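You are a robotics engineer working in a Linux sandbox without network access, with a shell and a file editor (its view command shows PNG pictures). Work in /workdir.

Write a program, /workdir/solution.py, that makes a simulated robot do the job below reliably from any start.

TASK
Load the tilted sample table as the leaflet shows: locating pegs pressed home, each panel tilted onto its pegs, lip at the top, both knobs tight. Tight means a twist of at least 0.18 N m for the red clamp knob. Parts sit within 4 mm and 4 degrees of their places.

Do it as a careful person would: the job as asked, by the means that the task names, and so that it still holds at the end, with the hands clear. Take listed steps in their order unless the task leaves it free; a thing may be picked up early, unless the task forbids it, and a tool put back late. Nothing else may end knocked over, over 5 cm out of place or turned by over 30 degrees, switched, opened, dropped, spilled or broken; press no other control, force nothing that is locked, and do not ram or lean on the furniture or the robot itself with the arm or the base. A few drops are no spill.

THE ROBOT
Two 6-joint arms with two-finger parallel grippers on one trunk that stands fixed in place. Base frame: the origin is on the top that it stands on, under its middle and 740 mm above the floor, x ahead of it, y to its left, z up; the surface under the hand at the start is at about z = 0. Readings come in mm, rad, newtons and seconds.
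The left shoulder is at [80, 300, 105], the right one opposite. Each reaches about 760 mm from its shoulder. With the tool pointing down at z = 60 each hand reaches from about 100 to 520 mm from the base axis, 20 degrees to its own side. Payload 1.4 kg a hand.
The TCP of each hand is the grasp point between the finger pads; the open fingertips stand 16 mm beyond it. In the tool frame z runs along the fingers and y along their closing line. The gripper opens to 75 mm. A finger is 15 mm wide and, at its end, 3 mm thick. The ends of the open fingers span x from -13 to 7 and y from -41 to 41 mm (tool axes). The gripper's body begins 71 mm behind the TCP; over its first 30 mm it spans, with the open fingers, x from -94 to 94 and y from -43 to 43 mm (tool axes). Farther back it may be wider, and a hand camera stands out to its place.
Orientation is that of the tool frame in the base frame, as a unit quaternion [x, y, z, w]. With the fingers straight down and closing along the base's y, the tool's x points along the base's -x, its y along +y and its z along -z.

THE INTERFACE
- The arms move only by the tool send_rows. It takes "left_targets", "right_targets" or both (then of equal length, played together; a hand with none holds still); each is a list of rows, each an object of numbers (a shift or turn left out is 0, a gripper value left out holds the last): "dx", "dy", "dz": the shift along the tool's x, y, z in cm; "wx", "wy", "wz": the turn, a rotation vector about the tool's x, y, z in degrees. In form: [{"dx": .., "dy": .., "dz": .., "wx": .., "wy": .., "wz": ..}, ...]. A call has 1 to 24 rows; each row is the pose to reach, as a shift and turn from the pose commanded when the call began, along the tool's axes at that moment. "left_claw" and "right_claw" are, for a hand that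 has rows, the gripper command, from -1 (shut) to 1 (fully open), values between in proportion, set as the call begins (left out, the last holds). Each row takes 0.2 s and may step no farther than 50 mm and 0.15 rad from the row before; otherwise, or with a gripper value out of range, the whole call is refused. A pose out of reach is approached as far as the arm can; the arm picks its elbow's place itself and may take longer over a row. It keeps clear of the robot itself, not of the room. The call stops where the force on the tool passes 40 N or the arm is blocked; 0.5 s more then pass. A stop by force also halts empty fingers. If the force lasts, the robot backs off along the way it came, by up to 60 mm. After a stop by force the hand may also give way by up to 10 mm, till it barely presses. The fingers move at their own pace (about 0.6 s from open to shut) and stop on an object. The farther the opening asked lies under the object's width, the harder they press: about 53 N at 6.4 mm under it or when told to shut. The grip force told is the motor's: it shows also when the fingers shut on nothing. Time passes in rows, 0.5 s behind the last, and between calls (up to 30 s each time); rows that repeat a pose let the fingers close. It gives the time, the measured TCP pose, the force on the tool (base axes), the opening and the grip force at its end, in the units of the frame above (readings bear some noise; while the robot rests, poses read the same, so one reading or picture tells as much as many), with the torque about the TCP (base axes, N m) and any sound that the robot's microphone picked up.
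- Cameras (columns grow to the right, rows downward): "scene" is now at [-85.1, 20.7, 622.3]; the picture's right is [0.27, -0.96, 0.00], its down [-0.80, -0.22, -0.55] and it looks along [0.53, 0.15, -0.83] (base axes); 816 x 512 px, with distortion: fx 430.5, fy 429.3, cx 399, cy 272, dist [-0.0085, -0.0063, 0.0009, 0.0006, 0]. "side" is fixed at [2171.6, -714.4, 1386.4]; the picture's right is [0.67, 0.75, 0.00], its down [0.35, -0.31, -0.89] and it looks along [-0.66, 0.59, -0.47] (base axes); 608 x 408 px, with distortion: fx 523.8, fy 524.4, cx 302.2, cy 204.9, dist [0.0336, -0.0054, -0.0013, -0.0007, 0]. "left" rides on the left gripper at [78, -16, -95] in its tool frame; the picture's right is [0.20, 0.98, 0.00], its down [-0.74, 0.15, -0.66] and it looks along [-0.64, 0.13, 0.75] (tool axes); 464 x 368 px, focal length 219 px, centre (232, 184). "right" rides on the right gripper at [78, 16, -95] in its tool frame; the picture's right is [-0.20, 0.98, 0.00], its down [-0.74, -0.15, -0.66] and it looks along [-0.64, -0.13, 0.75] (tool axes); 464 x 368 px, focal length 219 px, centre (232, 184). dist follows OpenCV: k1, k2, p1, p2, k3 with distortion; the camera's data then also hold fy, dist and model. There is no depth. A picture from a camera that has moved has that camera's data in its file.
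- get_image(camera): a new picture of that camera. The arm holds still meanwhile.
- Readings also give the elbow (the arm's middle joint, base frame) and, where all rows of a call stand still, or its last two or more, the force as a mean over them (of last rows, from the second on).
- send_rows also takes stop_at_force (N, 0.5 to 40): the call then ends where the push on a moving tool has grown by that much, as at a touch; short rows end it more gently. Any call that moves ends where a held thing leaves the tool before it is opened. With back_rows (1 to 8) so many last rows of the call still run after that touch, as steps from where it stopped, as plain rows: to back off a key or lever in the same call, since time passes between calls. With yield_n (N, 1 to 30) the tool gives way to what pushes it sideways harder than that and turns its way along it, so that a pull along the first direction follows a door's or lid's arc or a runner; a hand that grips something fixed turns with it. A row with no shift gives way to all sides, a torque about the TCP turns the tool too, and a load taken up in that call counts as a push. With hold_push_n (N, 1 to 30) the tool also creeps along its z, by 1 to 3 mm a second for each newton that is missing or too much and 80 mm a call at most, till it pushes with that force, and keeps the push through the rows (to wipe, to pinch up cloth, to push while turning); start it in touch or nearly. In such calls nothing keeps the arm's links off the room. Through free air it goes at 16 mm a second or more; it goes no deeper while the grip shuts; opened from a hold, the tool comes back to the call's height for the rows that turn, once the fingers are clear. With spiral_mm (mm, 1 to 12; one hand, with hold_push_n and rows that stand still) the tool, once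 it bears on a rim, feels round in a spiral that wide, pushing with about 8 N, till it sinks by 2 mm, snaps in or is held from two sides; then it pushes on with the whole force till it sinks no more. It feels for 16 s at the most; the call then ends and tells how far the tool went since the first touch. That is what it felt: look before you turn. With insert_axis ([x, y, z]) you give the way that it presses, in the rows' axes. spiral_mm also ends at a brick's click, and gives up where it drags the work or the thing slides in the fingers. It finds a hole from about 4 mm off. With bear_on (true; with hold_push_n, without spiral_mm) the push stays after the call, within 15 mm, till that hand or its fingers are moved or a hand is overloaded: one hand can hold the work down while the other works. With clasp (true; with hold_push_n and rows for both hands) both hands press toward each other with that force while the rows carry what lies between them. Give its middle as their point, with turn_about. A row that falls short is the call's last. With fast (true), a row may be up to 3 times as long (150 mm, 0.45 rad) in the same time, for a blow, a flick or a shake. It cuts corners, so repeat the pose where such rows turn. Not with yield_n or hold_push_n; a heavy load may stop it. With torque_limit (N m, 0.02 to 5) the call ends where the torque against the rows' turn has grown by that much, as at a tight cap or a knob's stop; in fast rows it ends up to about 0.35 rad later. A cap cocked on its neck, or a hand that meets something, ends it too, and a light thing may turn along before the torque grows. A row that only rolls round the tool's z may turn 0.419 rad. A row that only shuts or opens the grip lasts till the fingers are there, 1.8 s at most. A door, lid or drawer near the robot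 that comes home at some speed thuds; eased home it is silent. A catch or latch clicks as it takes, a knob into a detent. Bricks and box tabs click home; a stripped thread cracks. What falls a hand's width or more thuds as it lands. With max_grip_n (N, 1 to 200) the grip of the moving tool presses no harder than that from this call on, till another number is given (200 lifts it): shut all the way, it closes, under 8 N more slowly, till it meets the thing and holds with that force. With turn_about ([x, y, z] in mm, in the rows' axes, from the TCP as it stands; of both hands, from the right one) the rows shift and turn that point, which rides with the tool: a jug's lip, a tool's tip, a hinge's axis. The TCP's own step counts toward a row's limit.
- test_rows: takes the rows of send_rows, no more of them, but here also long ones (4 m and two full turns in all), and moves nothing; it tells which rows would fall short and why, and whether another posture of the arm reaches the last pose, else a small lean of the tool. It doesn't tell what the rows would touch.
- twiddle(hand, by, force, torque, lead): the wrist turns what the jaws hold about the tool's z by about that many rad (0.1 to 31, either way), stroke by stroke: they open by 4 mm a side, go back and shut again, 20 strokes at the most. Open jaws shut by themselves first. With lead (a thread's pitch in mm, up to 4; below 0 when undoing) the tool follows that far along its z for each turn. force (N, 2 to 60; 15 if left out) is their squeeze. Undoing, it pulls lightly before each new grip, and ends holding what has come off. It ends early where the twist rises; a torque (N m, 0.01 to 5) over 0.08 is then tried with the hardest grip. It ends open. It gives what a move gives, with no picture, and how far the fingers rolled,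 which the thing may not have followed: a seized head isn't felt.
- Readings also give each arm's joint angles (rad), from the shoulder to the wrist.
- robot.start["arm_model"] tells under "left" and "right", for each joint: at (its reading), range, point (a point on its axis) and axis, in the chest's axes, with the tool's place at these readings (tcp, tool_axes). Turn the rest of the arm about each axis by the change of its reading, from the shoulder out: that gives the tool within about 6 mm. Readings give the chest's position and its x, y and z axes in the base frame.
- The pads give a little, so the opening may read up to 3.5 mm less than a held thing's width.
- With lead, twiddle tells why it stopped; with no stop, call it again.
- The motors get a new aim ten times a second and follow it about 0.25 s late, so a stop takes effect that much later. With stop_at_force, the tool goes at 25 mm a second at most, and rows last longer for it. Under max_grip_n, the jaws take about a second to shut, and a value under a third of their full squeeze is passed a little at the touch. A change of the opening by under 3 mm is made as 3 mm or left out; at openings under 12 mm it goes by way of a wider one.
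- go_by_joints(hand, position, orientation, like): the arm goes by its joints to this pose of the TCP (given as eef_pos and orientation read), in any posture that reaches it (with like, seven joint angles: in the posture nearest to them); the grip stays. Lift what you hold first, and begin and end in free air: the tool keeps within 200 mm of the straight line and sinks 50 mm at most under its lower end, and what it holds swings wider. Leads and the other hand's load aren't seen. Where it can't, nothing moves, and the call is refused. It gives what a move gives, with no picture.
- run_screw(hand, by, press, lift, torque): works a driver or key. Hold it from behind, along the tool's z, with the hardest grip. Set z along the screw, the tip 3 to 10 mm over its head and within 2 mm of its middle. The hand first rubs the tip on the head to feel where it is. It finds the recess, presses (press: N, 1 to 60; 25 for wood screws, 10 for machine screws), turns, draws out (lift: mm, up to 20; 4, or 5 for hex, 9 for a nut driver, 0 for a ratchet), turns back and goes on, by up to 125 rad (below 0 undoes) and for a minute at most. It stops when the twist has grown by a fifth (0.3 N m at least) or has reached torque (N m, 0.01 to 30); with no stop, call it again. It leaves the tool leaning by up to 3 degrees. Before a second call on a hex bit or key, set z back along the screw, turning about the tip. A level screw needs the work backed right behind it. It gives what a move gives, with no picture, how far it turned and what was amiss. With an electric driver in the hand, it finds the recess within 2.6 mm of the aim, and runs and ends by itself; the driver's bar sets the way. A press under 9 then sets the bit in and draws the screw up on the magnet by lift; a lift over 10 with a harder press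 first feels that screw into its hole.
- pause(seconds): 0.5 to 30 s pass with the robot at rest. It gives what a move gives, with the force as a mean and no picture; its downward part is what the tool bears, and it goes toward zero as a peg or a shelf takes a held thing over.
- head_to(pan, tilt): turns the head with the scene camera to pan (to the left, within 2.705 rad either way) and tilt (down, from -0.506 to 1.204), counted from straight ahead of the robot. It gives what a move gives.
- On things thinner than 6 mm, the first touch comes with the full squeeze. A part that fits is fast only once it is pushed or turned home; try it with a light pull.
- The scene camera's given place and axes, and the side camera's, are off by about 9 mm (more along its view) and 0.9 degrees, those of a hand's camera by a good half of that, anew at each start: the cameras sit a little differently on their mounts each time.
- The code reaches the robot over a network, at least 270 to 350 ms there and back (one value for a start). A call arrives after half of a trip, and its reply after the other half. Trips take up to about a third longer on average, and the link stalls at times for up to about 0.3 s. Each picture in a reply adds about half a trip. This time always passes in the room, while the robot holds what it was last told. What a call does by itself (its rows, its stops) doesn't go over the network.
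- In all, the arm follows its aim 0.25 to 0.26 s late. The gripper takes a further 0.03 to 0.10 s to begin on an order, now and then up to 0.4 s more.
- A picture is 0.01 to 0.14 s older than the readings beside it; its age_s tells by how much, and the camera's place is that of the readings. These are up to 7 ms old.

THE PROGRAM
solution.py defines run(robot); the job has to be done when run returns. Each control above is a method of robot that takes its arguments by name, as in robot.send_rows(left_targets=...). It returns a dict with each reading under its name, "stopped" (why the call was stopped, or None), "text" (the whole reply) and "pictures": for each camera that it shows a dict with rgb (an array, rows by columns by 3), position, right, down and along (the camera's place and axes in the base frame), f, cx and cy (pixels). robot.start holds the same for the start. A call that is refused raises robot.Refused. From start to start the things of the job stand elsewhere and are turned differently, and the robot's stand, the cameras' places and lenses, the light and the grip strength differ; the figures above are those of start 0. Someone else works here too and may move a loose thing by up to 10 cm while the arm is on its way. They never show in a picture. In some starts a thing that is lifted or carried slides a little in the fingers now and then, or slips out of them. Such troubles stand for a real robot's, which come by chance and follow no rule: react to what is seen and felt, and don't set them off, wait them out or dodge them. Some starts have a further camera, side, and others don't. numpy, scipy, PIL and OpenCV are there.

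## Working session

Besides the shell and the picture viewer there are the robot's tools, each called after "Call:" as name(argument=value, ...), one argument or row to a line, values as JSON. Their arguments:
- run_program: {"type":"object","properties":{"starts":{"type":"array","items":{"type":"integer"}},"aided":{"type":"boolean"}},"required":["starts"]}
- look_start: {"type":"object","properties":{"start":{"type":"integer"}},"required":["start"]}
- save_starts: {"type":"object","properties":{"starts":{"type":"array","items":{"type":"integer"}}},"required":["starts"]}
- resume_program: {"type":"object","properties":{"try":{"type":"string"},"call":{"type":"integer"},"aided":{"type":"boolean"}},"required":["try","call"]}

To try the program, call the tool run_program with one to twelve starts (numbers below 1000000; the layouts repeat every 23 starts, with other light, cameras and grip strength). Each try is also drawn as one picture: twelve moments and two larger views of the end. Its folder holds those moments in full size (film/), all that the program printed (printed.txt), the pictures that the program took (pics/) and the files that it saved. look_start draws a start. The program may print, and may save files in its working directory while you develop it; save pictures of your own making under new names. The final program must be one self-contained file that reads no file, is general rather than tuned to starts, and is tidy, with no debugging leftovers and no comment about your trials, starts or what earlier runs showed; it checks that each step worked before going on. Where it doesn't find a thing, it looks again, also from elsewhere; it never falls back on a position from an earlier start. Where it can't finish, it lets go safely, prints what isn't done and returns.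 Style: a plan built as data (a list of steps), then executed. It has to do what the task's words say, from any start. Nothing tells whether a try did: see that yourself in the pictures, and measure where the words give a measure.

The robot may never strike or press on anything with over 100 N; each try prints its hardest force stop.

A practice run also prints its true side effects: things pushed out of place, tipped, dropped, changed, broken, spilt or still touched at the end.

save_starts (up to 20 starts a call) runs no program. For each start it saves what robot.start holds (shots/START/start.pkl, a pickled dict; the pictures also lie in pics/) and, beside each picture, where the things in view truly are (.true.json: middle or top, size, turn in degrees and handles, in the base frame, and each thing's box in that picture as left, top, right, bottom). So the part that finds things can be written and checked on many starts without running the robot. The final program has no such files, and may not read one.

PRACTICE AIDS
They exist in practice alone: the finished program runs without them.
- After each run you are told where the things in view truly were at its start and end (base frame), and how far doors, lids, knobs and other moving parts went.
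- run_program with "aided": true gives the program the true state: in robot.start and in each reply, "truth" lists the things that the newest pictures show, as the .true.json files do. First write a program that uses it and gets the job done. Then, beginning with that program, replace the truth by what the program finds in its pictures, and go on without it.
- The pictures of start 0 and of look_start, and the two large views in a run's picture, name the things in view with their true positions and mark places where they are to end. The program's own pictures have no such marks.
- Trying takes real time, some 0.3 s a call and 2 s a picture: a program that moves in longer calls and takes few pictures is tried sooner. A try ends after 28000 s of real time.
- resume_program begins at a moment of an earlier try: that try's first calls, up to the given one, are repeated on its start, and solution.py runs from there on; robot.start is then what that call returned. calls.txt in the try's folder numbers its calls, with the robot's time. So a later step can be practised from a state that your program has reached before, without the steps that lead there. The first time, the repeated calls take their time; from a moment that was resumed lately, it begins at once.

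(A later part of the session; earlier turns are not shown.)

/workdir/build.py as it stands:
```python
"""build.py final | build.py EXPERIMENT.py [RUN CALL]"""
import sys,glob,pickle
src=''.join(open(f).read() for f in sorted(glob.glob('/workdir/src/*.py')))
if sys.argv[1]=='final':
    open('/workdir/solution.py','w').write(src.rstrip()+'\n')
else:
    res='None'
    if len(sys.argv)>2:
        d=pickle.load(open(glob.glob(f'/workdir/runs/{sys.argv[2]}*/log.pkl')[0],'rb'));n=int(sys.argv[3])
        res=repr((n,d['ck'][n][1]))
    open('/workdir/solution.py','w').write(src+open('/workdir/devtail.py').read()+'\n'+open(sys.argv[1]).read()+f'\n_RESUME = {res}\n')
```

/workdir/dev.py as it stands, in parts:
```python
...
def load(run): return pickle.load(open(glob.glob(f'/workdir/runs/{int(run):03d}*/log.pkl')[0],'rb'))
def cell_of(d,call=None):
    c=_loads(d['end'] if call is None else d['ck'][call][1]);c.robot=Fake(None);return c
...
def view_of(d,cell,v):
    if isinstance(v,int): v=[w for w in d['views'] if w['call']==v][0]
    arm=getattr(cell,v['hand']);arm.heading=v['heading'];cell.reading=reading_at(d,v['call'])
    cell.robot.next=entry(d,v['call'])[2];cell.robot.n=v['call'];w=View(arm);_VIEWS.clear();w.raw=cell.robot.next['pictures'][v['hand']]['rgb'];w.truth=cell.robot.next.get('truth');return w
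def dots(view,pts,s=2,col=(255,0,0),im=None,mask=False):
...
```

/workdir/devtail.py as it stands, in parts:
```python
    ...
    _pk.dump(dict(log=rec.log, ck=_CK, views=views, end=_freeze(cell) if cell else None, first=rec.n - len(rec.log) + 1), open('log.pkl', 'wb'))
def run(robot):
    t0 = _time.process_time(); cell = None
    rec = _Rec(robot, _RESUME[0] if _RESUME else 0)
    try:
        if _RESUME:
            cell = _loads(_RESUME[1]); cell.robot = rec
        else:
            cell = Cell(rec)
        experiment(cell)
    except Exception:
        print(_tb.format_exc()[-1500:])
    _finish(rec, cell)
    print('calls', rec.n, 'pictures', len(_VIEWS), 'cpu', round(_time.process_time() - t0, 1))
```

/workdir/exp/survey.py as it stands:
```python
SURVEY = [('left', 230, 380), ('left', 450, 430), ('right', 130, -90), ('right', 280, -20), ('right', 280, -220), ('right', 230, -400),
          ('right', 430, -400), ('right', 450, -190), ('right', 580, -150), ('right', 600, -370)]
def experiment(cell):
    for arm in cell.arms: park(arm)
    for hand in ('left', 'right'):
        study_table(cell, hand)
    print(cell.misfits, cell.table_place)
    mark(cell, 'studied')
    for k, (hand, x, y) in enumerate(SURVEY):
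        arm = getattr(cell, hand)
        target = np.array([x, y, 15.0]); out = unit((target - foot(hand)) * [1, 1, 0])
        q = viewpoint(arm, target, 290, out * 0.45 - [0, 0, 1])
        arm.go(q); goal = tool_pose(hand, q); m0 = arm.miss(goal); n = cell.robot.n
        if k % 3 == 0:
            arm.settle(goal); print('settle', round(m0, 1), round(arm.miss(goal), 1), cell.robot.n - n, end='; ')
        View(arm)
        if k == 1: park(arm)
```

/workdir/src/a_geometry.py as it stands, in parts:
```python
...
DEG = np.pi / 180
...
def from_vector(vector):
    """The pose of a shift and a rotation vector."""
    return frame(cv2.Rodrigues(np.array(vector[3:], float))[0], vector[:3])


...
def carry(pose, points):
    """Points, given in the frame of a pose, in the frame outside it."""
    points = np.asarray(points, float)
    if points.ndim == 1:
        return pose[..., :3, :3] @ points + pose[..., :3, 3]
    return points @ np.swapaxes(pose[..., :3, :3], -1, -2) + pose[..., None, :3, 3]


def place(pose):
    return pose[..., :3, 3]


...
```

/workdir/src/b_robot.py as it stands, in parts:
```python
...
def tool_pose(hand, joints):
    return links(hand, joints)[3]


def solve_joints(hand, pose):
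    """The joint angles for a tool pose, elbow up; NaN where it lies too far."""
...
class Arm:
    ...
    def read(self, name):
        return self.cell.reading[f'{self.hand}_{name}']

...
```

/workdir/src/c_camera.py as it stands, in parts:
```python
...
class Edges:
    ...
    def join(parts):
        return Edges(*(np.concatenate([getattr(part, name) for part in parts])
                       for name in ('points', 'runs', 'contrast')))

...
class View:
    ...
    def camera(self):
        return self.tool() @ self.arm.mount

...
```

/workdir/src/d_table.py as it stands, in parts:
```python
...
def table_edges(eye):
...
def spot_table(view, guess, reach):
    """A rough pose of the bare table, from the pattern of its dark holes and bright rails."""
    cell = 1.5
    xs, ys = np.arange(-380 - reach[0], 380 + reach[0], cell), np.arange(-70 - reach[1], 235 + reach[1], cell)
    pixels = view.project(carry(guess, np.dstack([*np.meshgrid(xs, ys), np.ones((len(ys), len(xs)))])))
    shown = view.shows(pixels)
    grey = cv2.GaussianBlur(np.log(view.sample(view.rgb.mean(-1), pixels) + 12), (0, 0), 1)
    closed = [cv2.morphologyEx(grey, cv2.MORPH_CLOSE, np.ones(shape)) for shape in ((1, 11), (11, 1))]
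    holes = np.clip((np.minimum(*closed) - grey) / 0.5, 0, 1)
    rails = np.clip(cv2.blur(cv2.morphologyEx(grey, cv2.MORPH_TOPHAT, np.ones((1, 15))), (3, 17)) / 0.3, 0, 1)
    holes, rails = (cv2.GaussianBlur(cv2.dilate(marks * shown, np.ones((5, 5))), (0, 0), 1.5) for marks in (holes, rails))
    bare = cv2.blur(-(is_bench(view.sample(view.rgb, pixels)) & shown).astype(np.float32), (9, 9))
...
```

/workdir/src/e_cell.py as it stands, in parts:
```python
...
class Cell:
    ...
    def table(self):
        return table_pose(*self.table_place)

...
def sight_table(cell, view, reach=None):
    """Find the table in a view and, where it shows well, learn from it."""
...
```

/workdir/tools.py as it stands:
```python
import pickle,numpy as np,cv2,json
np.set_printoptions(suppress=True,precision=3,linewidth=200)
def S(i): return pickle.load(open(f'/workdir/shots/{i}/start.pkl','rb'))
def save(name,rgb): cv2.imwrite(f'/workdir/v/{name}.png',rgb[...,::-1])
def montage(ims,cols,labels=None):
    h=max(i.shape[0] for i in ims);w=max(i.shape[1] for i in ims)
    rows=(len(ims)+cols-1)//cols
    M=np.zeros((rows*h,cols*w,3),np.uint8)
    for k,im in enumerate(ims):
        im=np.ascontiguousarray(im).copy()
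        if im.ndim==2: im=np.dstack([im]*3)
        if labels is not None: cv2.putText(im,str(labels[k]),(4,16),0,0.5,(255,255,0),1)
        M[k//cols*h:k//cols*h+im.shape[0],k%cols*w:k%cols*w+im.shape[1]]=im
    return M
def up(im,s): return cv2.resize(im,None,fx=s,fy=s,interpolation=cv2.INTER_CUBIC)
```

Call:
run_program(
  starts=[22,2,8,14],
  aided=true,
)

```text
start 22: the program ran to its end; ended at 10 s after 4 calls; force stops 0; side effects: none; picture: runs/013_start22/film.png
truly, at the start (base frame, mm): silver sample panel middle [244.0, 258.0, 41.0], turned -89.0 degrees; gold sample panel middle [469.0, 342.0, 41.0], turned -111.0 degrees; black sample panel middle [459.0, -296.0, 41.0], turned -71.0 degrees; white locating peg middle [181.0, -125.0, 10.0], turned 5.0 degrees; white locating peg middle [221.0, -340.0, 25.0], turned -89.0 degrees; white locating peg middle [275.0, -339.0, 25.0], turned -89.0 degrees; white locating peg middle [154.0, -394.0, 10.0], turned 18.0 degrees; white locating peg middle [276.0, -391.0, 25.0], turned -89.0 degrees; red clamp knob middle [358.0, -498.0, 13.0], turned 12.0 degrees; red clamp knob middle [427.0, -456.0, 13.0], turned 65.0 degrees; panel rest middle [469.0, 342.0, 15.0], turned -111.0 degrees; panel rest middle [244.0, 258.0, 15.0], turned -89.0 degrees; leaflet middle [678.0, 414.0, 133.0], turned -92.0 degrees; peg block middle [248.0, -340.0, 10.0], turned -89.0 degrees; panel rest middle [459.0, -296.0, 15.0], turned -71.0 degrees
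truly, at the end (base frame, mm): silver sample panel middle [244.0, 258.0, 41.0], turned -89.0 degrees; gold sample panel middle [469.0, 342.0, 41.0], turned -111.0 degrees; black sample panel middle [459.0, -296.0, 41.0], turned -71.0 degrees; white locating peg middle [181.0, -125.0, 10.0], turned 5.0 degrees; white locating peg middle [221.0, -340.0, 25.0], turned -89.0 degrees; white locating peg middle [275.0, -339.0, 25.0], turned -89.0 degrees; white locating peg middle [154.0, -394.0, 10.0], turned 18.0 degrees; white locating peg middle [276.0, -391.0, 25.0], turned -89.0 degrees; red clamp knob middle [358.0, -498.0, 13.0], turned 12.0 degrees; red clamp knob middle [427.0, -456.0, 13.0], turned 65.0 degrees; peg block middle [248.0, -340.0, 10.0], turned -89.0 degrees; panel rest middle [244.0, 258.0, 15.0], turned -89.0 degrees; panel rest middle [459.0, -296.0, 15.0], turned -71.0 degrees; panel rest middle [469.0, 342.0, 15.0], turned -111.0 degrees
Traceback (most recent call last):
  File "solution.py", line 867, in run
    experiment(cell)
    ~~~~~~~~~~^^^^^^
  File "solution.py", line 878, in experiment
    study_table(cell, hand)
    ~~~~~~~~~~~^^^^^^^^^^^^
  File "solution.py", line 801, in study_table
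    sight_table(cell, View(arm), (170, 70))
    ~~~~~~~~~~~^^^^^^^^^^^^^^^^^^^^^^^^^^^^
  File "solution.py", line 775, in sight_table
    guess = cell.table() if reach is None else spot_table(view, cell.table(), np.array(reach))
                                               ~~~~~~~~~~^^^^^^^^^^^^^^^^^^^^^^^^^^^^^^^^^^^^^
  File "solution.py", line 671, in spot_table
    score = score + image[row:row + rows, column:column + columns]
            ~~~~~~^~~~~~~~~~~~~~~~~~~~~~~~~~~~~~~~~~~~~~~~~~~~~~~~
ValueError: operands could not be broadcast together with shapes (89,222) (89,221) 

calls 4 pictures 1 cpu 0.2

start 2: the program ran to its end; ended at 10 s after 4 calls; force stops 0; side effects: none; picture: runs/013_start2/film.png
truly, at the start (base frame, mm): silver sample panel middle [270.0, 357.0, 41.0], turned -85.0 degrees; gold sample panel middle [486.0, 462.0, 41.0], turned -99.0 degrees; black sample panel middle [609.0, -66.0, 41.0], turned -91.0 degrees; white locating peg middle [294.0, 48.0, 10.0], turned -20.0 degrees; white locating peg middle [312.0, -46.0, 10.0], turned -161.0 degrees; white locating peg middle [114.0, -56.0, 10.0], turned 158.0 degrees; white locating peg middle [439.0, -116.0, 10.0], turned 97.0 degrees; white locating peg middle [209.0, -175.0, 10.0], turned 91.0 degrees; white locating peg middle [342.0, -222.0, 25.0], turned -90.0 degrees; red clamp knob middle [428.0, -207.0, 13.0], turned 49.0 degrees; red clamp knob middle [425.0, -274.0, 13.0], turned 169.0 degrees; panel rest middle [270.0, 357.0, 15.0], turned -85.0 degrees; peg block middle [315.0, -170.0, 10.0], turned -90.0 degrees; panel rest middle [486.0, 462.0, 15.0], turned -99.0 degrees; panel rest middle [609.0, -66.0, 15.0], turned -91.0 degrees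; batch tag carton middle [750.0, -485.0, 45.0], turned -101.0 degrees
truly, at the end (base frame, mm): silver sample panel middle [270.0, 357.0, 41.0], turned -85.0 degrees; gold sample panel middle [486.0, 462.0, 41.0], turned -99.0 degrees; black sample panel middle [609.0, -66.0, 41.0], turned -91.0 degrees; white locating peg middle [294.0, 48.0, 10.0], turned -20.0 degrees; white locating peg middle [312.0, -46.0, 10.0], turned -161.0 degrees; white locating peg middle [114.0, -56.0, 10.0], turned 158.0 degrees; white locating peg middle [439.0, -116.0, 10.0], turned 97.0 degrees; white locating peg middle [209.0, -175.0, 10.0], turned 91.0 degrees; white locating peg middle [342.0, -222.0, 25.0], turned -90.0 degrees; red clamp knob middle [428.0, -207.0, 13.0], turned 49.0 degrees; red clamp knob middle [425.0, -274.0, 13.0], turned 169.0 degrees; panel rest middle [270.0, 357.0, 15.0], turned -85.0 degrees; peg block middle [315.0, -170.0, 10.0], turned -90.0 degrees
Traceback (most recent call last):
  File "solution.py", line 867, in run
    experiment(cell)
    ~~~~~~~~~~^^^^^^
  File "solution.py", line 878, in experiment
    study_table(cell, hand)
    ~~~~~~~~~~~^^^^^^^^^^^^
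  File "solution.py", line 801, in study_table
    sight_table(cell, View(arm), (170, 70))
    ~~~~~~~~~~~^^^^^^^^^^^^^^^^^^^^^^^^^^^^
  File "solution.py", line 775, in sight_table
    guess = cell.table() if reach is None else spot_table(view, cell.table(), np.array(reach))
                                               ~~~~~~~~~~^^^^^^^^^^^^^^^^^^^^^^^^^^^^^^^^^^^^^
  File "solution.py", line 671, in spot_table
    score = score + image[row:row + rows, column:column + columns]
            ~~~~~~^~~~~~~~~~~~~~~~~~~~~~~~~~~~~~~~~~~~~~~~~~~~~~~~
ValueError: operands could not be broadcast together with shapes (89,222) (89,221) 

calls 4 pictures 1 cpu 0.2

start 8: the program ran to its end; ended at 10 s after 4 calls; force stops 0; side effects: none; picture: runs/013_start8/film.png
truly, at the start (base frame, mm): silver sample panel middle [227.0, 288.0, 41.0], turned -74.0 degrees; gold sample panel middle [460.0, 451.0, 41.0], turned -61.0 degrees; black sample panel middle [597.0, -160.0, 41.0], turned -108.0 degrees; white locating peg middle [188.0, -28.0, 10.0], turned -119.0 degrees; white locating peg middle [391.0, -164.0, 10.0], turned -97.0 degrees; white locating peg middle [136.0, -178.0, 10.0], turned 123.0 degrees; white locating peg middle [378.0, -272.0, 10.0], turned -27.0 degrees; white locating peg middle [200.0, -215.0, 10.0], turned 90.0 degrees; white locating peg middle [372.0, -320.0, 10.0], turned 0.0 degrees; red clamp knob middle [540.0, -397.0, 13.0], turned 129.0 degrees; red clamp knob middle [444.0, -341.0, 13.0], turned -8.0 degrees; peg block middle [315.0, -220.0, 10.0], turned -90.0 degrees; panel rest middle [227.0, 288.0, 15.0], turned -74.0 degrees; panel rest middle [460.0, 451.0, 15.0], turned -61.0 degrees; panel rest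 middle [597.0, -160.0, 15.0], turned -108.0 degrees; leaflet middle [712.0, 538.0, 133.0], turned -95.0 degrees
truly, at the end (base frame, mm): silver sample panel middle [227.0, 288.0, 41.0], turned -74.0 degrees; gold sample panel middle [460.0, 451.0, 41.0], turned -61.0 degrees; black sample panel middle [597.0, -160.0, 41.0], turned -108.0 degrees; white locating peg middle [188.0, -28.0, 10.0], turned -119.0 degrees; white locating peg middle [391.0, -164.0, 10.0], turned -97.0 degrees; white locating peg middle [136.0, -178.0, 10.0], turned 123.0 degrees; white locating peg middle [378.0, -272.0, 10.0], turned -27.0 degrees; white locating peg middle [200.0, -215.0, 10.0], turned 90.0 degrees; white locating peg middle [372.0, -320.0, 10.0], turned 0.0 degrees; red clamp knob middle [540.0, -397.0, 13.0], turned 129.0 degrees; red clamp knob middle [444.0, -341.0, 13.0], turned -8.0 degrees; panel rest middle [227.0, 288.0, 15.0], turned -74.0 degrees; peg block middle [315.0, -220.0, 10.0], turned -90.0 degrees
Traceback (most recent call last):
  File "solution.py", line 867, in run
    experiment(cell)
    ~~~~~~~~~~^^^^^^
  File "solution.py", line 878, in experiment
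    study_table(cell, hand)
    ~~~~~~~~~~~^^^^^^^^^^^^
  File "solution.py", line 801, in study_table
    sight_table(cell, View(arm), (170, 70))
    ~~~~~~~~~~~^^^^^^^^^^^^^^^^^^^^^^^^^^^^
  File "solution.py", line 775, in sight_table
    guess = cell.table() if reach is None else spot_table(view, cell.table(), np.array(reach))
                                               ~~~~~~~~~~^^^^^^^^^^^^^^^^^^^^^^^^^^^^^^^^^^^^^
  File "solution.py", line 671, in spot_table
    score = score + image[row:row + rows, column:column + columns]
            ~~~~~~^~~~~~~~~~~~~~~~~~~~~~~~~~~~~~~~~~~~~~~~~~~~~~~~
ValueError: operands could not be broadcast together with shapes (89,222) (89,221) 

calls 4 pictures 1 cpu 0.2

start 14: the program ran to its end; ended at 10 s after 4 calls; force stops 0; side effects: none; picture: runs/013_start14/film.png
truly, at the start (base frame, mm): silver sample panel middle [222.0, 279.0, 41.0], turned -56.0 degrees; gold sample panel middle [392.0, 453.0, 41.0], turned -102.0 degrees; black sample panel middle [484.0, -189.0, 41.0], turned -76.0 degrees; white locating peg middle [116.0, -86.0, 25.0], turned -68.0 degrees; white locating peg middle [294.0, -114.0, 10.0], turned -20.0 degrees; white locating peg middle [135.0, -134.0, 25.0], turned -68.0 degrees; white locating peg middle [337.0, -205.0, 10.0], turned 81.0 degrees; white locating peg middle [285.0, -244.0, 10.0], turned 61.0 degrees; white locating peg middle [205.0, -162.0, 25.0], turned -68.0 degrees; red clamp knob middle [540.0, -303.0, 13.0], turned -120.0 degrees; red clamp knob middle [612.0, -287.0, 13.0], turned 165.0 degrees; panel rest middle [222.0, 279.0, 15.0], turned -56.0 degrees; panel rest middle [484.0, -189.0, 15.0], turned -76.0 degrees; panel rest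 middle [392.0, 453.0, 15.0], turned -102.0 degrees; peg block middle [160.0, -124.0, 10.0], turned -68.0 degrees; batch tag carton middle [700.0, -535.0, 45.0], turned -101.0 degrees
truly, at the end (base frame, mm): silver sample panel middle [222.0, 279.0, 41.0], turned -56.0 degrees; gold sample panel middle [392.0, 453.0, 41.0], turned -102.0 degrees; black sample panel middle [484.0, -189.0, 41.0], turned -76.0 degrees; white locating peg middle [116.0, -86.0, 25.0], turned -68.0 degrees; white locating peg middle [294.0, -114.0, 10.0], turned -20.0 degrees; white locating peg middle [135.0, -134.0, 25.0], turned -68.0 degrees; white locating peg middle [337.0, -205.0, 10.0], turned 81.0 degrees; white locating peg middle [285.0, -244.0, 10.0], turned 61.0 degrees; white locating peg middle [205.0, -162.0, 25.0], turned -68.0 degrees; red clamp knob middle [540.0, -303.0, 13.0], turned -120.0 degrees; red clamp knob middle [612.0, -287.0, 13.0], turned 165.0 degrees; panel rest middle [222.0, 279.0, 15.0], turned -56.0 degrees; peg block middle [160.0, -124.0, 10.0], turned -68.0 degrees; panel rest middle [392.0, 453.0, 15.0], turned -102.0 degrees; panel rest middle [484.0, -189.0, 15.0], turned -76.0 degrees
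Traceback (most recent call last):
  File "solution.py", line 867, in run
    experiment(cell)
    ~~~~~~~~~~^^^^^^
  File "solution.py", line 878, in experiment
    study_table(cell, hand)
    ~~~~~~~~~~~^^^^^^^^^^^^
  File "solution.py", line 801, in study_table
    sight_table(cell, View(arm), (170, 70))
    ~~~~~~~~~~~^^^^^^^^^^^^^^^^^^^^^^^^^^^^
  File "solution.py", line 775, in sight_table
    guess = cell.table() if reach is None else spot_table(view, cell.table(), np.array(reach))
                                               ~~~~~~~~~~^^^^^^^^^^^^^^^^^^^^^^^^^^^^^^^^^^^^^
  File "solution.py", line 671, in spot_table
    score = score + image[row:row + rows, column:column + columns]
            ~~~~~~^~~~~~~~~~~~~~~~~~~~~~~~~~~~~~~~~~~~~~~~~~~~~~~~
ValueError: operands could not be broadcast together with shapes (89,222) (89,221) 

calls 4 pictures 1 cpu 0.2
```

```bash
cd /workdir && python3 - <<'E'
s=open('src/d_table.py').read()
s=s.replace("np.arange(-380 - reach[0], 380 + reach[0], cell), np.arange(-70 - reach[1], 235 + reach[1], cell)","np.arange(-410 - reach[0], 410 + reach[0], cell), np.arange(-70 - reach[1], 240 + reach[1], cell)")
open('src/d_table.py','w').write(s)
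s=open('devtail.py').read()
s=s.replace("def run(robot):\n    t0","_OUT = []\n_print = print\ndef print(*a, end='\\n'):\n    _OUT.append(' '.join(map(str, a)) + end)\n    if _ECHO: _print(*a, end=end)\n_ECHO = True\ndef run(robot):\n    global _ECHO\n    _ECHO = False\n    t0")
s=s.replace("    print('calls', rec.n,","    open('out.txt', 'w').write(''.join(_OUT))\n    _print(''.join(_OUT)[-_TAIL:])\n    _print('calls', rec.n,")+"_TAIL = 300\n"
open('devtail.py','w').write(s)
E
cat > g.py <<'E'
from dev import *
import time
ims=[]
for r in (22,2,8,14):
    d=pickle.load(open(f'runs/013_start{r}/log.pkl','rb'));c=cell_of(d);v=view_of(d,c,d['views'][0]);t=time.time()
    sight_table(c,v,(170,70));g=c.table();print(c.table_place,time.time()-t)
    ims.append(dots(v,carry(g,table_edges(place(inv(g)@v.camera())).points),s=1,col=(255,0,0)))
save('m',montage(ims,4))
E
python3 g.py;  python3 build.py exp/survey.py
```

```text
l 269 0.93 [121. -11.  26.]; [329.52  -8.    -0.03] 0.42276644706726074
l 223 0.91 [-32.  48.  -9.]; [377.56 142.6    0.  ] 0.416309118270874
l 226 0.88 [-25.  21. -32.]; [392.1  124.42   0.07] 0.3917417526245117
l 239 0.9 [24.  2. 23.]; [327.52  94.81   0.01] 0.3626894950866699
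```

View /workdir/v/m.png

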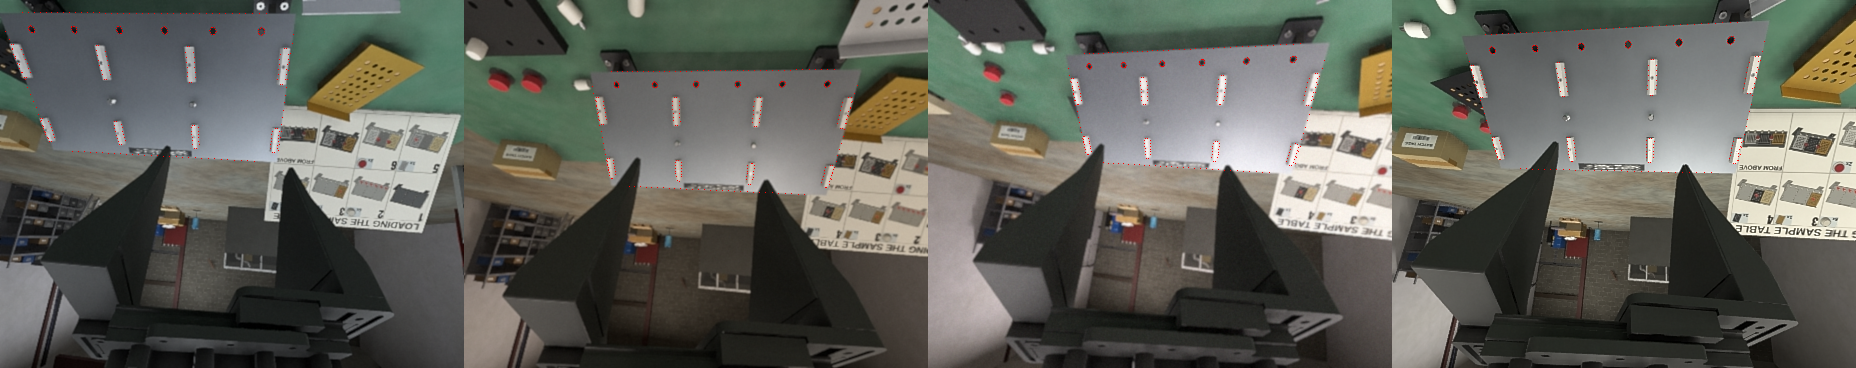

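Call:
run_program(
  starts=[22,2,8,14,5,16,19,12],
  aided=true,
)

```text
start 22: the program ran to its end; ended at 141 s after 75 calls; force stops 0; side effects: none; picture: runs/014_start22/film.png
truly, at the start (base frame, mm): silver sample panel middle [244.0, 258.0, 41.0], turned -89.0 degrees; gold sample panel middle [469.0, 342.0, 41.0], turned -111.0 degrees; black sample panel middle [459.0, -296.0, 41.0], turned -71.0 degrees; white locating peg middle [181.0, -125.0, 10.0], turned 5.0 degrees; white locating peg middle [221.0, -340.0, 25.0], turned -89.0 degrees; white locating peg middle [275.0, -339.0, 25.0], turned -89.0 degrees; white locating peg middle [154.0, -394.0, 10.0], turned 18.0 degrees; white locating peg middle [276.0, -391.0, 25.0], turned -89.0 degrees; red clamp knob middle [358.0, -498.0, 13.0], turned 12.0 degrees; red clamp knob middle [427.0, -456.0, 13.0], turned 65.0 degrees; panel rest middle [469.0, 342.0, 15.0], turned -111.0 degrees; panel rest middle [244.0, 258.0, 15.0], turned -89.0 degrees; leaflet middle [678.0, 414.0, 133.0], turned -92.0 degrees; peg block middle [248.0, -340.0, 10.0], turned -89.0 degrees; panel rest middle [459.0, -296.0, 15.0], turned -71.0 degrees
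truly, at the end (base frame, mm): silver sample panel middle [244.0, 258.0, 41.0], turned -89.0 degrees; gold sample panel middle [469.0, 342.0, 41.0], turned -111.0 degrees; black sample panel middle [459.0, -296.0, 41.0], turned -71.0 degrees; white locating peg middle [181.0, -125.0, 10.0], turned 5.0 degrees; white locating peg middle [221.0, -340.0, 25.0], turned -89.0 degrees; red clamp knob middle [358.0, -498.0, 13.0], turned 12.0 degrees; red clamp knob middle [427.0, -456.0, 13.0], turned 65.0 degrees; panel rest middle [459.0, -296.0, 15.0], turned -71.0 degrees; batch tag carton middle [700.0, -635.0, 45.0], turned -101.0 degrees; panel rest middle [244.0, 258.0, 15.0], turned -89.0 degrees; peg block middle [248.0, -340.0, 10.0], turned -89.0 degrees; panel rest middle [469.0, 342.0, 15.0], turned -111.0 degrees
8 [1. 1. 0.]; r 244 0.82 [-1. -0.  1.]; {'left': array([1.34, 2.09, 2.08, 2.01, 2.59, 1.39, 1.87, 2.24, 1.07]), 'right': array([0.83, 2.96, 4.19, 2.88, 1.63, 1.85, 2.35, 1.4 ])} [323.26  -2.82  -0.01]
--- studied call 41 t 91.5
settle 2.4 1.2 1; settle 1.4 3.3 4; settle 3.6 2.1 4; settle 3.4 3.3 4; 
calls 75 pictures 27 cpu 6.6

start 2: the program ran to its end; ended at 134 s after 69 calls; force stops 0; side effects: none; picture: runs/014_start2/film.png
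truly, at the start (base frame, mm): silver sample panel middle [270.0, 357.0, 41.0], turned -85.0 degrees; gold sample panel middle [486.0, 462.0, 41.0], turned -99.0 degrees; black sample panel middle [609.0, -66.0, 41.0], turned -91.0 degrees; white locating peg middle [294.0, 48.0, 10.0], turned -20.0 degrees; white locating peg middle [312.0, -46.0, 10.0], turned -161.0 degrees; white locating peg middle [114.0, -56.0, 10.0], turned 158.0 degrees; white locating peg middle [439.0, -116.0, 10.0], turned 97.0 degrees; white locating peg middle [209.0, -175.0, 10.0], turned 91.0 degrees; white locating peg middle [342.0, -222.0, 25.0], turned -90.0 degrees; red clamp knob middle [428.0, -207.0, 13.0], turned 49.0 degrees; red clamp knob middle [425.0, -274.0, 13.0], turned 169.0 degrees; panel rest middle [270.0, 357.0, 15.0], turned -85.0 degrees; peg block middle [315.0, -170.0, 10.0], turned -90.0 degrees; panel rest middle [486.0, 462.0, 15.0], turned -99.0 degrees; panel rest middle [609.0, -66.0, 15.0], turned -91.0 degrees; batch tag carton middle [750.0, -485.0, 45.0], turned -101.0 degrees
truly, at the end (base frame, mm): silver sample panel middle [270.0, 357.0, 41.0], turned -85.0 degrees; gold sample panel middle [486.0, 462.0, 41.0], turned -99.0 degrees; black sample panel middle [609.0, -66.0, 41.0], turned -91.0 degrees; white locating peg middle [294.0, 48.0, 10.0], turned -20.0 degrees; white locating peg middle [312.0, -46.0, 10.0], turned -161.0 degrees; white locating peg middle [114.0, -56.0, 10.0], turned 158.0 degrees; white locating peg middle [439.0, -116.0, 10.0], turned 97.0 degrees; white locating peg middle [209.0, -175.0, 10.0], turned 91.0 degrees; white locating peg middle [342.0, -222.0, 25.0], turned -90.0 degrees; red clamp knob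 middle [428.0, -207.0, 13.0], turned 49.0 degrees; red clamp knob middle [425.0, -274.0, 13.0], turned 169.0 degrees; panel rest middle [270.0, 357.0, 15.0], turned -85.0 degrees; batch tag carton middle [750.0, -485.0, 45.0], turned -101.0 degrees; panel rest middle [486.0, 462.0, 15.0], turned -99.0 degrees; peg block middle [315.0, -170.0, 10.0], turned -90.0 degrees; panel rest middle [609.0, -66.0, 15.0], turned -91.0 degrees
-1. -1.  2.]; r 255 0.92 [-0.  0.  0.]; {'left': array([1.23, 1.45, 1.31, 2.  , 1.05, 0.52, 2.39, 0.77, 1.14]), 'right': array([1.1 , 1.54, 1.58, 1.51, 0.58, 1.28, 2.03, 0.95])} [371.7  161.62   0.04]
--- studied call 40 t 88.0
settle 1.1 1.1 0; settle 3.0 1.0 2; settle 2.9 5.0 4; settle 3.2 0.8 2; 
calls 69 pictures 27 cpu 6.3

start 8: the program ran to its end; ended at 146 s after 75 calls; force stops 0; side effects: none; picture: runs/014_start8/film.png
truly, at the start (base frame, mm): silver sample panel middle [227.0, 288.0, 41.0], turned -74.0 degrees; gold sample panel middle [460.0, 451.0, 41.0], turned -61.0 degrees; black sample panel middle [597.0, -160.0, 41.0], turned -108.0 degrees; white locating peg middle [188.0, -28.0, 10.0], turned -119.0 degrees; white locating peg middle [391.0, -164.0, 10.0], turned -97.0 degrees; white locating peg middle [136.0, -178.0, 10.0], turned 123.0 degrees; white locating peg middle [378.0, -272.0, 10.0], turned -27.0 degrees; white locating peg middle [200.0, -215.0, 10.0], turned 90.0 degrees; white locating peg middle [372.0, -320.0, 10.0], turned 0.0 degrees; red clamp knob middle [540.0, -397.0, 13.0], turned 129.0 degrees; red clamp knob middle [444.0, -341.0, 13.0], turned -8.0 degrees; peg block middle [315.0, -220.0, 10.0], turned -90.0 degrees; panel rest middle [227.0, 288.0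, 15.0], turned -74.0 degrees; panel rest middle [460.0, 451.0, 15.0], turned -61.0 degrees; panel rest middle [597.0, -160.0, 15.0], turned -108.0 degrees; leaflet middle [712.0, 538.0, 133.0], turned -95.0 degrees
truly, at the end (base frame, mm): silver sample panel middle [227.0, 288.0, 41.0], turned -74.0 degrees; gold sample panel middle [460.0, 451.0, 41.0], turned -61.0 degrees; black sample panel middle [597.0, -160.0, 41.0], turned -108.0 degrees; white locating peg middle [188.0, -28.0, 10.0], turned -119.0 degrees; white locating peg middle [391.0, -164.0, 10.0], turned -97.0 degrees; white locating peg middle [136.0, -178.0, 10.0], turned 123.0 degrees; white locating peg middle [378.0, -272.0, 10.0], turned -27.0 degrees; white locating peg middle [200.0, -215.0, 10.0], turned 90.0 degrees; white locating peg middle [372.0, -320.0, 10.0], turned 0.0 degrees; red clamp knob middle [540.0, -397.0, 13.0], turned 129.0 degrees; red clamp knob middle [444.0, -341.0, 13.0], turned -8.0 degrees; batch tag carton middle [750.0, -535.0, 45.0], turned -101.0 degrees; panel rest middle [597.0, -160.0, 15.0], turned -108.0 degrees; panel rest middle [227.0, 288.0, 15.0], turned -74.0 degrees; peg block middle [315.0, -220.0, 10.0], turned -90.0 degrees; panel rest middle [460.0, 451.0, 15.0], turned -61.0 degrees
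-0.  1. -0.]; r 248 0.88 [-0.  1. -1.]; {'left': array([1.21, 1.38, 1.28, 1.11, 2.86, 0.66, 2.21, 1.15, 0.82]), 'right': array([0.87, 1.27, 1.27, 1.1 , 1.84, 1.29, 0.88, 0.88])} [389.14  94.84  -0.02]
--- studied call 40 t 89.0
settle 2.9 1.9 4; settle 2.8 1.9 4; settle 2.8 0.9 3; settle 3.9 1.1 2; 
calls 75 pictures 27 cpu 6.0

start 14: the program ran to its end; ended at 146 s after 71 calls; force stops 0; side effects: none; picture: runs/014_start14/film.png
truly, at the start (base frame, mm): silver sample panel middle [222.0, 279.0, 41.0], turned -56.0 degrees; gold sample panel middle [392.0, 453.0, 41.0], turned -102.0 degrees; black sample panel middle [484.0, -189.0, 41.0], turned -76.0 degrees; white locating peg middle [116.0, -86.0, 25.0], turned -68.0 degrees; white locating peg middle [294.0, -114.0, 10.0], turned -20.0 degrees; white locating peg middle [135.0, -134.0, 25.0], turned -68.0 degrees; white locating peg middle [337.0, -205.0, 10.0], turned 81.0 degrees; white locating peg middle [285.0, -244.0, 10.0], turned 61.0 degrees; white locating peg middle [205.0, -162.0, 25.0], turned -68.0 degrees; red clamp knob middle [540.0, -303.0, 13.0], turned -120.0 degrees; red clamp knob middle [612.0, -287.0, 13.0], turned 165.0 degrees; panel rest middle [222.0, 279.0, 15.0], turned -56.0 degrees; panel rest middle [484.0, -189.0, 15.0], turned -76.0 degrees; panel rest middle [392.0, 453.0, 15.0], turned -102.0 degrees; peg block middle [160.0, -124.0, 10.0], turned -68.0 degrees; batch tag carton middle [700.0, -535.0, 45.0], turned -101.0 degrees
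truly, at the end (base frame, mm): silver sample panel middle [222.0, 279.0, 41.0], turned -56.0 degrees; gold sample panel middle [392.0, 453.0, 41.0], turned -102.0 degrees; black sample panel middle [484.0, -189.0, 41.0], turned -76.0 degrees; white locating peg middle [116.0, -86.0, 25.0], turned -68.0 degrees; white locating peg middle [294.0, -114.0, 10.0], turned -20.0 degrees; white locating peg middle [135.0, -134.0, 25.0], turned -68.0 degrees; white locating peg middle [337.0, -205.0, 10.0], turned 81.0 degrees; white locating peg middle [285.0, -244.0, 10.0], turned 61.0 degrees; white locating peg middle [205.0, -162.0, 25.0], turned -68.0 degrees; red clamp knob middle [540.0, -303.0, 13.0], turned -120.0 degrees; red clamp knob middle [612.0, -287.0, 13.0], turned 165.0 degrees; batch tag carton middle [700.0, -535.0, 45.0], turned -101.0 degrees; panel rest middle [484.0, -189.0, 15.0], turned -76.0 degrees; panel rest middle [392.0, 453.0, 15.0], turned -102.0 degrees; panel rest middle [222.0, 279.0, 15.0], turned -56.0 degrees
-0. -1.  0.]; r 267 0.92 [-1. -0. -0.]; {'left': array([2.29, 2.19, 4.08, 3.16, 4.5 , 3.19, 2.56, 2.03, 1.57]), 'right': array([0.64, 1.34, 0.4 , 0.48, 0.96, 2.04, 0.97, 0.77])} [322.17 101.14   0.  ]
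--- studied call 41 t 93.6
settle 2.3 0.3 1; settle 1.3 0.8 1; settle 1.7 1.0 2; settle 4.2 5.2 4; 
calls 71 pictures 27 cpu 6.6

start 5: the program ran to its end; ended at 134 s after 72 calls; force stops 0; side effects: none; picture: runs/014_start5/film.png
truly, at the start (base frame, mm): silver sample panel middle [206.0, 397.0, 41.0], turned -68.0 degrees; gold sample panel middle [407.0, 415.0, 41.0], turned -81.0 degrees; black sample panel middle [492.0, -116.0, 41.0], turned -97.0 degrees; white locating peg middle [266.0, -13.0, 10.0], turned -125.0 degrees; white locating peg middle [258.0, 64.0, 10.0], turned -144.0 degrees; white locating peg middle [78.0, -69.0, 10.0], turned -8.0 degrees; white locating peg middle [342.0, -170.0, 25.0], turned -90.0 degrees; white locating peg middle [406.0, -315.0, 10.0], turned 162.0 degrees; white locating peg middle [342.0, -222.0, 25.0], turned -90.0 degrees; red clamp knob middle [275.0, -368.0, 13.0], turned -121.0 degrees; red clamp knob middle [423.0, -381.0, 13.0], turned 177.0 degrees; panel rest middle [206.0, 397.0, 15.0], turned -68.0 degrees; panel rest middle [407.0, 415.0, 15.0], turned -81.0 degrees; peg block middle [315.0, -170.0, 10.0], turned -90.0 degrees; panel rest middle [492.0, -116.0, 15.0], turned -97.0 degrees; batch tag carton middle [750.0, -485.0, 45.0], turned -101.0 degrees
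truly, at the end (base frame, mm): silver sample panel middle [206.0, 397.0, 41.0], turned -68.0 degrees; gold sample panel middle [407.0, 415.0, 41.0], turned -81.0 degrees; black sample panel middle [492.0, -116.0, 41.0], turned -97.0 degrees; white locating peg middle [266.0, -13.0, 10.0], turned -125.0 degrees; white locating peg middle [258.0, 64.0, 10.0], turned -144.0 degrees; white locating peg middle [78.0, -69.0, 10.0], turned -8.0 degrees; white locating peg middle [342.0, -170.0, 25.0], turned -90.0 degrees; white locating peg middle [406.0, -315.0, 10.0], turned 162.0 degrees; white locating peg middle [342.0, -222.0, 25.0], turned -90.0 degrees; red clamp knob middle [275.0, -368.0, 13.0], turned -121.0 degrees; red clamp knob middle [423.0, -381.0, 13.0], turned 177.0 degrees; panel rest middle [206.0, 397.0, 15.0], turned -68.0 degrees; batch tag carton middle [750.0, -485.0, 45.0], turned -101.0 degrees; panel rest middle [407.0, 415.0, 15.0], turned -81.0 degrees; panel rest middle [492.0, -116.0, 15.0], turned -97.0 degrees; peg block middle [315.0, -170.0, 10.0], turned -90.0 degrees
-1. -0.  0.]; r 248 0.85 [-0. -1.  1.]; {'left': array([1.28, 1.59, 0.88, 1.98, 1.56, 0.91, 1.97, 0.79, 1.64]), 'right': array([1.  , 1.54, 1.35, 1.15, 1.13, 1.29, 1.35, 1.33])} [369.89 162.74   0.03]
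--- studied call 40 t 85.2
settle 0.7 0.7 0; settle 3.0 2.8 4; settle 2.3 0.7 3; settle 3.6 1.3 4; 
calls 72 pictures 27 cpu 6.0

start 16: the program ran to its end; ended at 147 s after 72 calls; force stops 0; side effects: none; picture: runs/014_start16/film.png
truly, at the start (base frame, mm): silver sample panel middle [224.0, 361.0, 41.0], turned -90.0 degrees; gold sample panel middle [430.0, 427.0, 41.0], turned -93.0 degrees; black sample panel middle [624.0, -140.0, 41.0], turned -69.0 degrees; white locating peg middle [195.0, -38.0, 25.0], turned -126.0 degrees; white locating peg middle [456.0, -205.0, 10.0], turned 153.0 degrees; white locating peg middle [164.0, -80.0, 25.0], turned -126.0 degrees; white locating peg middle [208.0, -112.0, 25.0], turned -126.0 degrees; white locating peg middle [298.0, -257.0, 10.0], turned 53.0 degrees; white locating peg middle [178.0, -154.0, 25.0], turned -126.0 degrees; red clamp knob middle [354.0, -387.0, 13.0], turned -23.0 degrees; red clamp knob middle [529.0, -306.0, 13.0], turned 0.0 degrees; panel rest middle [430.0, 427.0, 15.0], turned -93.0 degrees; panel rest middle [224.0, 361.0, 15.0], turned -90.0 degrees; panel rest middle [624.0, -140.0, 15.0], turned -69.0 degrees; peg block middle [186.0, -96.0, 10.0], turned -126.0 degrees; batch tag carton middle [750.0, -535.0, 45.0], turned -101.0 degrees
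truly, at the end (base frame, mm): silver sample panel middle [224.0, 361.0, 41.0], turned -90.0 degrees; gold sample panel middle [430.0, 427.0, 41.0], turned -93.0 degrees; black sample panel middle [624.0, -140.0, 41.0], turned -69.0 degrees; white locating peg middle [195.0, -38.0, 25.0], turned -126.0 degrees; white locating peg middle [456.0, -205.0, 10.0], turned 153.0 degrees; white locating peg middle [164.0, -80.0, 25.0], turned -126.0 degrees; white locating peg middle [208.0, -112.0, 25.0], turned -126.0 degrees; white locating peg middle [298.0, -257.0, 10.0], turned 53.0 degrees; white locating peg middle [178.0, -154.0, 25.0], turned -126.0 degrees; red clamp knob middle [354.0, -387.0, 13.0], turned -23.0 degrees; red clamp knob middle [529.0, -306.0, 13.0], turned 0.0 degrees; panel rest middle [224.0, 361.0, 15.0], turned -90.0 degrees; batch tag carton middle [750.0, -535.0, 45.0], turned -101.0 degrees; panel rest middle [624.0, -140.0, 15.0], turned -69.0 degrees; panel rest middle [430.0, 427.0, 15.0], turned -93.0 degrees
0.81 [-1.  0.  1.]; r 232 0.83 [-1. -1.  0.]; {'left': array([8.  , 4.32, 2.17, 1.37, 2.51, 1.81, 1.43, 2.4 ]), 'right': array([1.28, 5.55, 1.07, 0.81, 0.86, 1.74, 0.85, 1.65])} [391.97  99.77  -0.01]
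--- studied call 40 t 87.3
settle 0.9 0.9 0; settle 1.7 0.6 2; settle 3.9 2.8 4; settle 3.8 1.5 4; 
calls 72 pictures 27 cpu 7.3

start 19: the program ran to its end; ended at 140 s after 74 calls; force stops 0; side effects: none; picture: runs/014_start19/film.png
truly, at the start (base frame, mm): silver sample panel middle [271.0, 353.0, 41.0], turned -90.0 degrees; gold sample panel middle [443.0, 384.0, 41.0], turned -82.0 degrees; black sample panel middle [599.0, -115.0, 41.0], turned -126.0 degrees; white locating peg middle [332.0, 20.0, 10.0], turned -83.0 degrees; white locating peg middle [331.0, -170.0, 25.0], turned -91.0 degrees; white locating peg middle [129.0, -168.0, 10.0], turned -70.0 degrees; white locating peg middle [330.0, -222.0, 25.0], turned -91.0 degrees; white locating peg middle [175.0, -234.0, 10.0], turned -39.0 degrees; white locating peg middle [409.0, -202.0, 10.0], turned -101.0 degrees; red clamp knob middle [334.0, -367.0, 13.0], turned -24.0 degrees; red clamp knob middle [508.0, -317.0, 13.0], turned 47.0 degrees; panel rest middle [271.0, 353.0, 15.0], turned -90.0 degrees; peg block middle [303.0, -222.0, 10.0], turned -91.0 degrees; panel rest middle [443.0, 384.0, 15.0], turned -82.0 degrees; panel rest middle [599.0, -115.0, 15.0], turned -126.0 degrees; batch tag carton middle [750.0, -535.0, 45.0], turned -101.0 degrees
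truly, at the end (base frame, mm): silver sample panel middle [271.0, 353.0, 41.0], turned -90.0 degrees; gold sample panel middle [443.0, 384.0, 41.0], turned -82.0 degrees; black sample panel middle [599.0, -115.0, 41.0], turned -126.0 degrees; white locating peg middle [332.0, 20.0, 10.0], turned -83.0 degrees; white locating peg middle [331.0, -170.0, 25.0], turned -91.0 degrees; white locating peg middle [129.0, -168.0, 10.0], turned -70.0 degrees; white locating peg middle [330.0, -222.0, 25.0], turned -91.0 degrees; white locating peg middle [175.0, -234.0, 10.0], turned -39.0 degrees; white locating peg middle [409.0, -202.0, 10.0], turned -101.0 degrees; red clamp knob middle [334.0, -367.0, 13.0], turned -24.0 degrees; red clamp knob middle [508.0, -317.0, 13.0], turned 47.0 degrees; panel rest middle [271.0, 353.0, 15.0], turned -90.0 degrees; batch tag carton middle [750.0, -535.0, 45.0], turned -101.0 degrees; panel rest middle [443.0, 384.0, 15.0], turned -82.0 degrees; panel rest middle [599.0, -115.0, 15.0], turned -126.0 degrees; peg block middle [303.0, -222.0, 10.0], turned -91.0 degrees
 0. -0.  1.]; r 250 0.93 [-0.  0. -0.]; {'left': array([1.06, 1.25, 1.59, 1.14, 1.13, 0.92, 1.47, 1.14, 0.88]), 'right': array([0.5 , 1.37, 1.04, 0.88, 1.  , 0.95, 1.06, 0.98])} [369.12  99.28  -0.02]
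--- studied call 40 t 89.3
settle 1.2 1.8 4; settle 3.2 0.9 3; settle 3.8 1.1 2; settle 4.4 6.0 4; 
calls 74 pictures 27 cpu 5.8

start 12: the program ran to its end; ended at 137 s after 69 calls; force stops 0; side effects: none; picture: runs/014_start12/film.png
truly, at the start (base frame, mm): silver sample panel middle [255.0, 355.0, 41.0], turned -128.0 degrees; gold sample panel middle [471.0, 330.0, 41.0], turned -99.0 degrees; black sample panel middle [504.0, -269.0, 41.0], turned -90.0 degrees; white locating peg middle [305.0, -61.0, 10.0], turned 173.0 degrees; white locating peg middle [254.0, -101.0, 10.0], turned 62.0 degrees; white locating peg middle [195.0, -205.0, 25.0], turned -79.0 degrees; white locating peg middle [369.0, -246.0, 10.0], turned 48.0 degrees; white locating peg middle [204.0, -256.0, 25.0], turned -79.0 degrees; white locating peg middle [257.0, -246.0, 25.0], turned -79.0 degrees; red clamp knob middle [435.0, -377.0, 13.0], turned -170.0 degrees; red clamp knob middle [703.0, -395.0, 13.0], turned -41.0 degrees; panel rest middle [471.0, 330.0, 15.0], turned -99.0 degrees; panel rest middle [504.0, -269.0, 15.0], turned -90.0 degrees; panel rest middle [255.0, 355.0, 15.0], turned -128.0 degrees; peg block middle [221.0, -200.0, 10.0], turned -79.0 degrees; leaflet middle [723.0, 422.0, 133.0], turned -89.0 degrees
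truly, at the end (base frame, mm): silver sample panel middle [255.0, 355.0, 41.0], turned -128.0 degrees; gold sample panel middle [471.0, 330.0, 41.0], turned -99.0 degrees; black sample panel middle [504.0, -269.0, 41.0], turned -90.0 degrees; white locating peg middle [305.0, -61.0, 10.0], turned 173.0 degrees; white locating peg middle [254.0, -101.0, 10.0], turned 62.0 degrees; white locating peg middle [195.0, -205.0, 25.0], turned -79.0 degrees; white locating peg middle [369.0, -246.0, 10.0], turned 48.0 degrees; white locating peg middle [204.0, -256.0, 25.0], turned -79.0 degrees; white locating peg middle [257.0, -246.0, 25.0], turned -79.0 degrees; red clamp knob middle [435.0, -377.0, 13.0], turned -170.0 degrees; red clamp knob middle [703.0, -395.0, 13.0], turned -41.0 degrees; panel rest middle [504.0, -269.0, 15.0], turned -90.0 degrees; panel rest middle [255.0, 355.0, 15.0], turned -128.0 degrees; batch tag carton middle [750.0, -585.0, 45.0], turned -101.0 degrees; panel rest middle [471.0, 330.0, 15.0], turned -99.0 degrees; peg block middle [221.0, -200.0, 10.0], turned -79.0 degrees
 0. -0. -0.]; r 249 0.88 [-0. -1. -0.]; {'left': array([0.96, 1.21, 1.31, 1.23, 1.59, 1.04, 2.11, 0.86, 0.74]), 'right': array([0.78, 1.39, 1.05, 0.79, 1.53, 1.29, 1.6 , 1.  ])} [384.21  48.45  -0.01]
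--- studied call 40 t 88.0
settle 1.6 1.1 1; settle 1.4 1.1 1; settle 4.2 2.6 4; settle 6.5 0.7 1; 
calls 69 pictures 27 cpu 5.9
```

```bash
cd /workdir; cat runs/014_start22/out.txt | cut -c1-900
```

```text
l 266 0.92 [121. -11.  26.]; l 265 0.91 [ 0.  1. -2.]; l 184 0.92 [ -4. -10.   1.]; l 173 0.91 [-4.  1.  0.]; l 215 0.9 [ 1. -2.  1.]; l 176 0.81 [-1. -1. -1.]; l 132 0.86 [-1.  0. -0.]; l 166 0.81 [-2.  0. -1.]; l 248 0.9 [0. 1. 0.]; r 213 0.84 [-19.  14.  19.]; r 190 0.8 [  3. -18.   2.]; r 92 0.77 [-3.  2.  0.]; r 182 0.71 [ 2.  1. -3.]; r 201 0.78 [-2.  2.  2.]; r 163 0.98 [ 1.  1. -0.]; r 195 0.78 [1. 1. 0.]; r 244 0.82 [-1. -0.  1.]; {'left': array([1.34, 2.09, 2.08, 2.01, 2.59, 1.39, 1.87, 2.24, 1.07]), 'right': array([0.83, 2.96, 4.19, 2.88, 1.63, 1.85, 2.35, 1.4 ])} [323.26  -2.82  -0.01]
--- studied call 41 t 91.5
settle 2.4 1.2 1; settle 1.4 3.3 4; settle 3.6 2.1 4; settle 3.4 3.3 4; 
```

```bash
cd /workdir && cat > g.py <<'E'
from dev import *
for r in (22,14,19):
    d=pickle.load(open(f'runs/014_start{r}/log.pkl','rb'));L=d['log']
    last=None;print('run',r)
    for k,(n,kw,rep) in enumerate(L):
        if n=='send_rows':
            h='left' if 'left_targets' in kw else 'right';rows=kw[h+'_targets']
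            q=np.delete(rep[h+'_joint angles'],2)
            if len(rows)==1 and k>58:
                row=rows[0];st=from_vector(np.r_[[row[x]*10 for x in('dx','dy','dz')],[row[x]*DEG for x in('wx','wy','wz')]])
                q0=np.delete(last[h+'_joint angles'],2)
                dq=solve_joints(h,tool_pose(h,q0)@st)-q0
                print(k,h[0],'dcmd',(dq*1000).round(0),'moved',((q-q0)*1000).round(0),q.round(1))
        if 'time' in rep: last=rep
E
python3 g.py
```

```text
run 22
61 r dcmd [ -1. -10.  26. -24.  -2.  -0.] moved [ -1.   0.  19. -19.   0.   0.] [-0.6  0.3  1.3  1.4  1.2  0.5]
62 r dcmd [-0. -2.  0. 22. -3.  0.] moved [ 1.  0.  2. 10.  0.  4.] [-0.6  0.3  1.3  1.4  1.2  0.5]
63 r dcmd [ -1.  -2. -21. -21.  -4. -18.] moved [ -3.   0.  -4. -10. -12. -14.] [-0.6  0.3  1.3  1.4  1.2  0.5]
64 r dcmd [15. -2. 20. 22. 19. 19.] moved [ 5. -1.  2. 14.  8. 10.] [-0.6  0.3  1.3  1.4  1.2  0.5]
71 r dcmd [ -2.  11. -17.   7.  -4. -15.] moved [ -2.  26. -47.  23.  -4.  -9.] [-0.5  0.8  0.6  1.4  1.1  1. ]
72 r dcmd [ -2.   2.  20. -19.  -4.  17.] moved [ 0. 10. -4.  0.  0. 11.] [-0.5  0.8  0.6  1.4  1.1  1. ]
73 r dcmd [ -2. -15.   5.   0.  -4. -18.] moved [ -8.   2.   7.  -7. -10. -11.] [-0.5  0.8  0.6  1.4  1.1  1. ]
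74 r dcmd [17. -7. -0.  8. 18. 17.] moved [ 6. -3. -1. 12.  0.  7.] [-0.5  0.8  0.6  1.4  1.1  1. ]
run 14
59 r dcmd [ -4.  -1.  21. -23.   0.   0.] moved [-5.  0.  0. -9.  0. -2.] [ 0.3 -0.2  2.1  1.   2.1 -1.6]
67 r dcmd [ 15.   3.  20. -21. -14.  -2.] moved [  7.   7.   7. -11.  -3.  -7.] [-0.4  0.7  0.7  1.4  1.2  1. ]
68 r dcmd [  1.   0. -22.  21.   0.   0.] moved [4. 0. 0. 7. 0. 0.] [-0.4  0.7  0.7  1.4  1.2  1. ]
69 r dcmd [-16.  -0.  -2. -21.   0.  -0.] moved [ -5.   4. -14.  -7.   0.  -2.] [-0.4  0.7  0.7  1.4  1.2  1. ]
70 r dcmd [ -3. -13.  28.  20.  -0.  17.] moved [-6.  0. 16. 13.  0.  7.] [-0.4  0.7  0.7  1.4  1.2  1. ]
run 19
62 r dcmd [-0.  5. -2.  0. -2.  1.] moved [ 0.  7. -4.  0.  0.  9.] [-0.6  0.3  1.3  1.3  1.2  0.4]
63 r dcmd [ -0.   5.  -1.   0.  -4. -17.] moved [ -1.   6.   0.   0. -12.  -9.] [-0.6  0.3  1.3  1.3  1.2  0.4]
70 r dcmd [ -0. -11.  28. -23.   2.  15.] moved [ -2.   0.  49. -29.   2.   5.] [-0.4  0.7  0.7  1.3  1.2  0.9]
71 r dcmd [ 14.  -4. -40.  31.   2.  -0.] moved [  7.  -9. -48.  31.   1.   3.] [-0.4  0.7  0.7  1.3  1.2  0.9]
72 r dcmd [  0.  13.  35. -29.   0. -16.] moved [  0.  11.  32. -26.   0. -10.] [-0.4  0.7  0.7  1.3  1.2  0.8]
73 r dcmd [ -0. -14. -29.  28.  -0.  17.] moved [  0.  -9. -30.  26.   2.   5.] [-0.4  0.7  0.7  1.3  1.2  0.9]
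```

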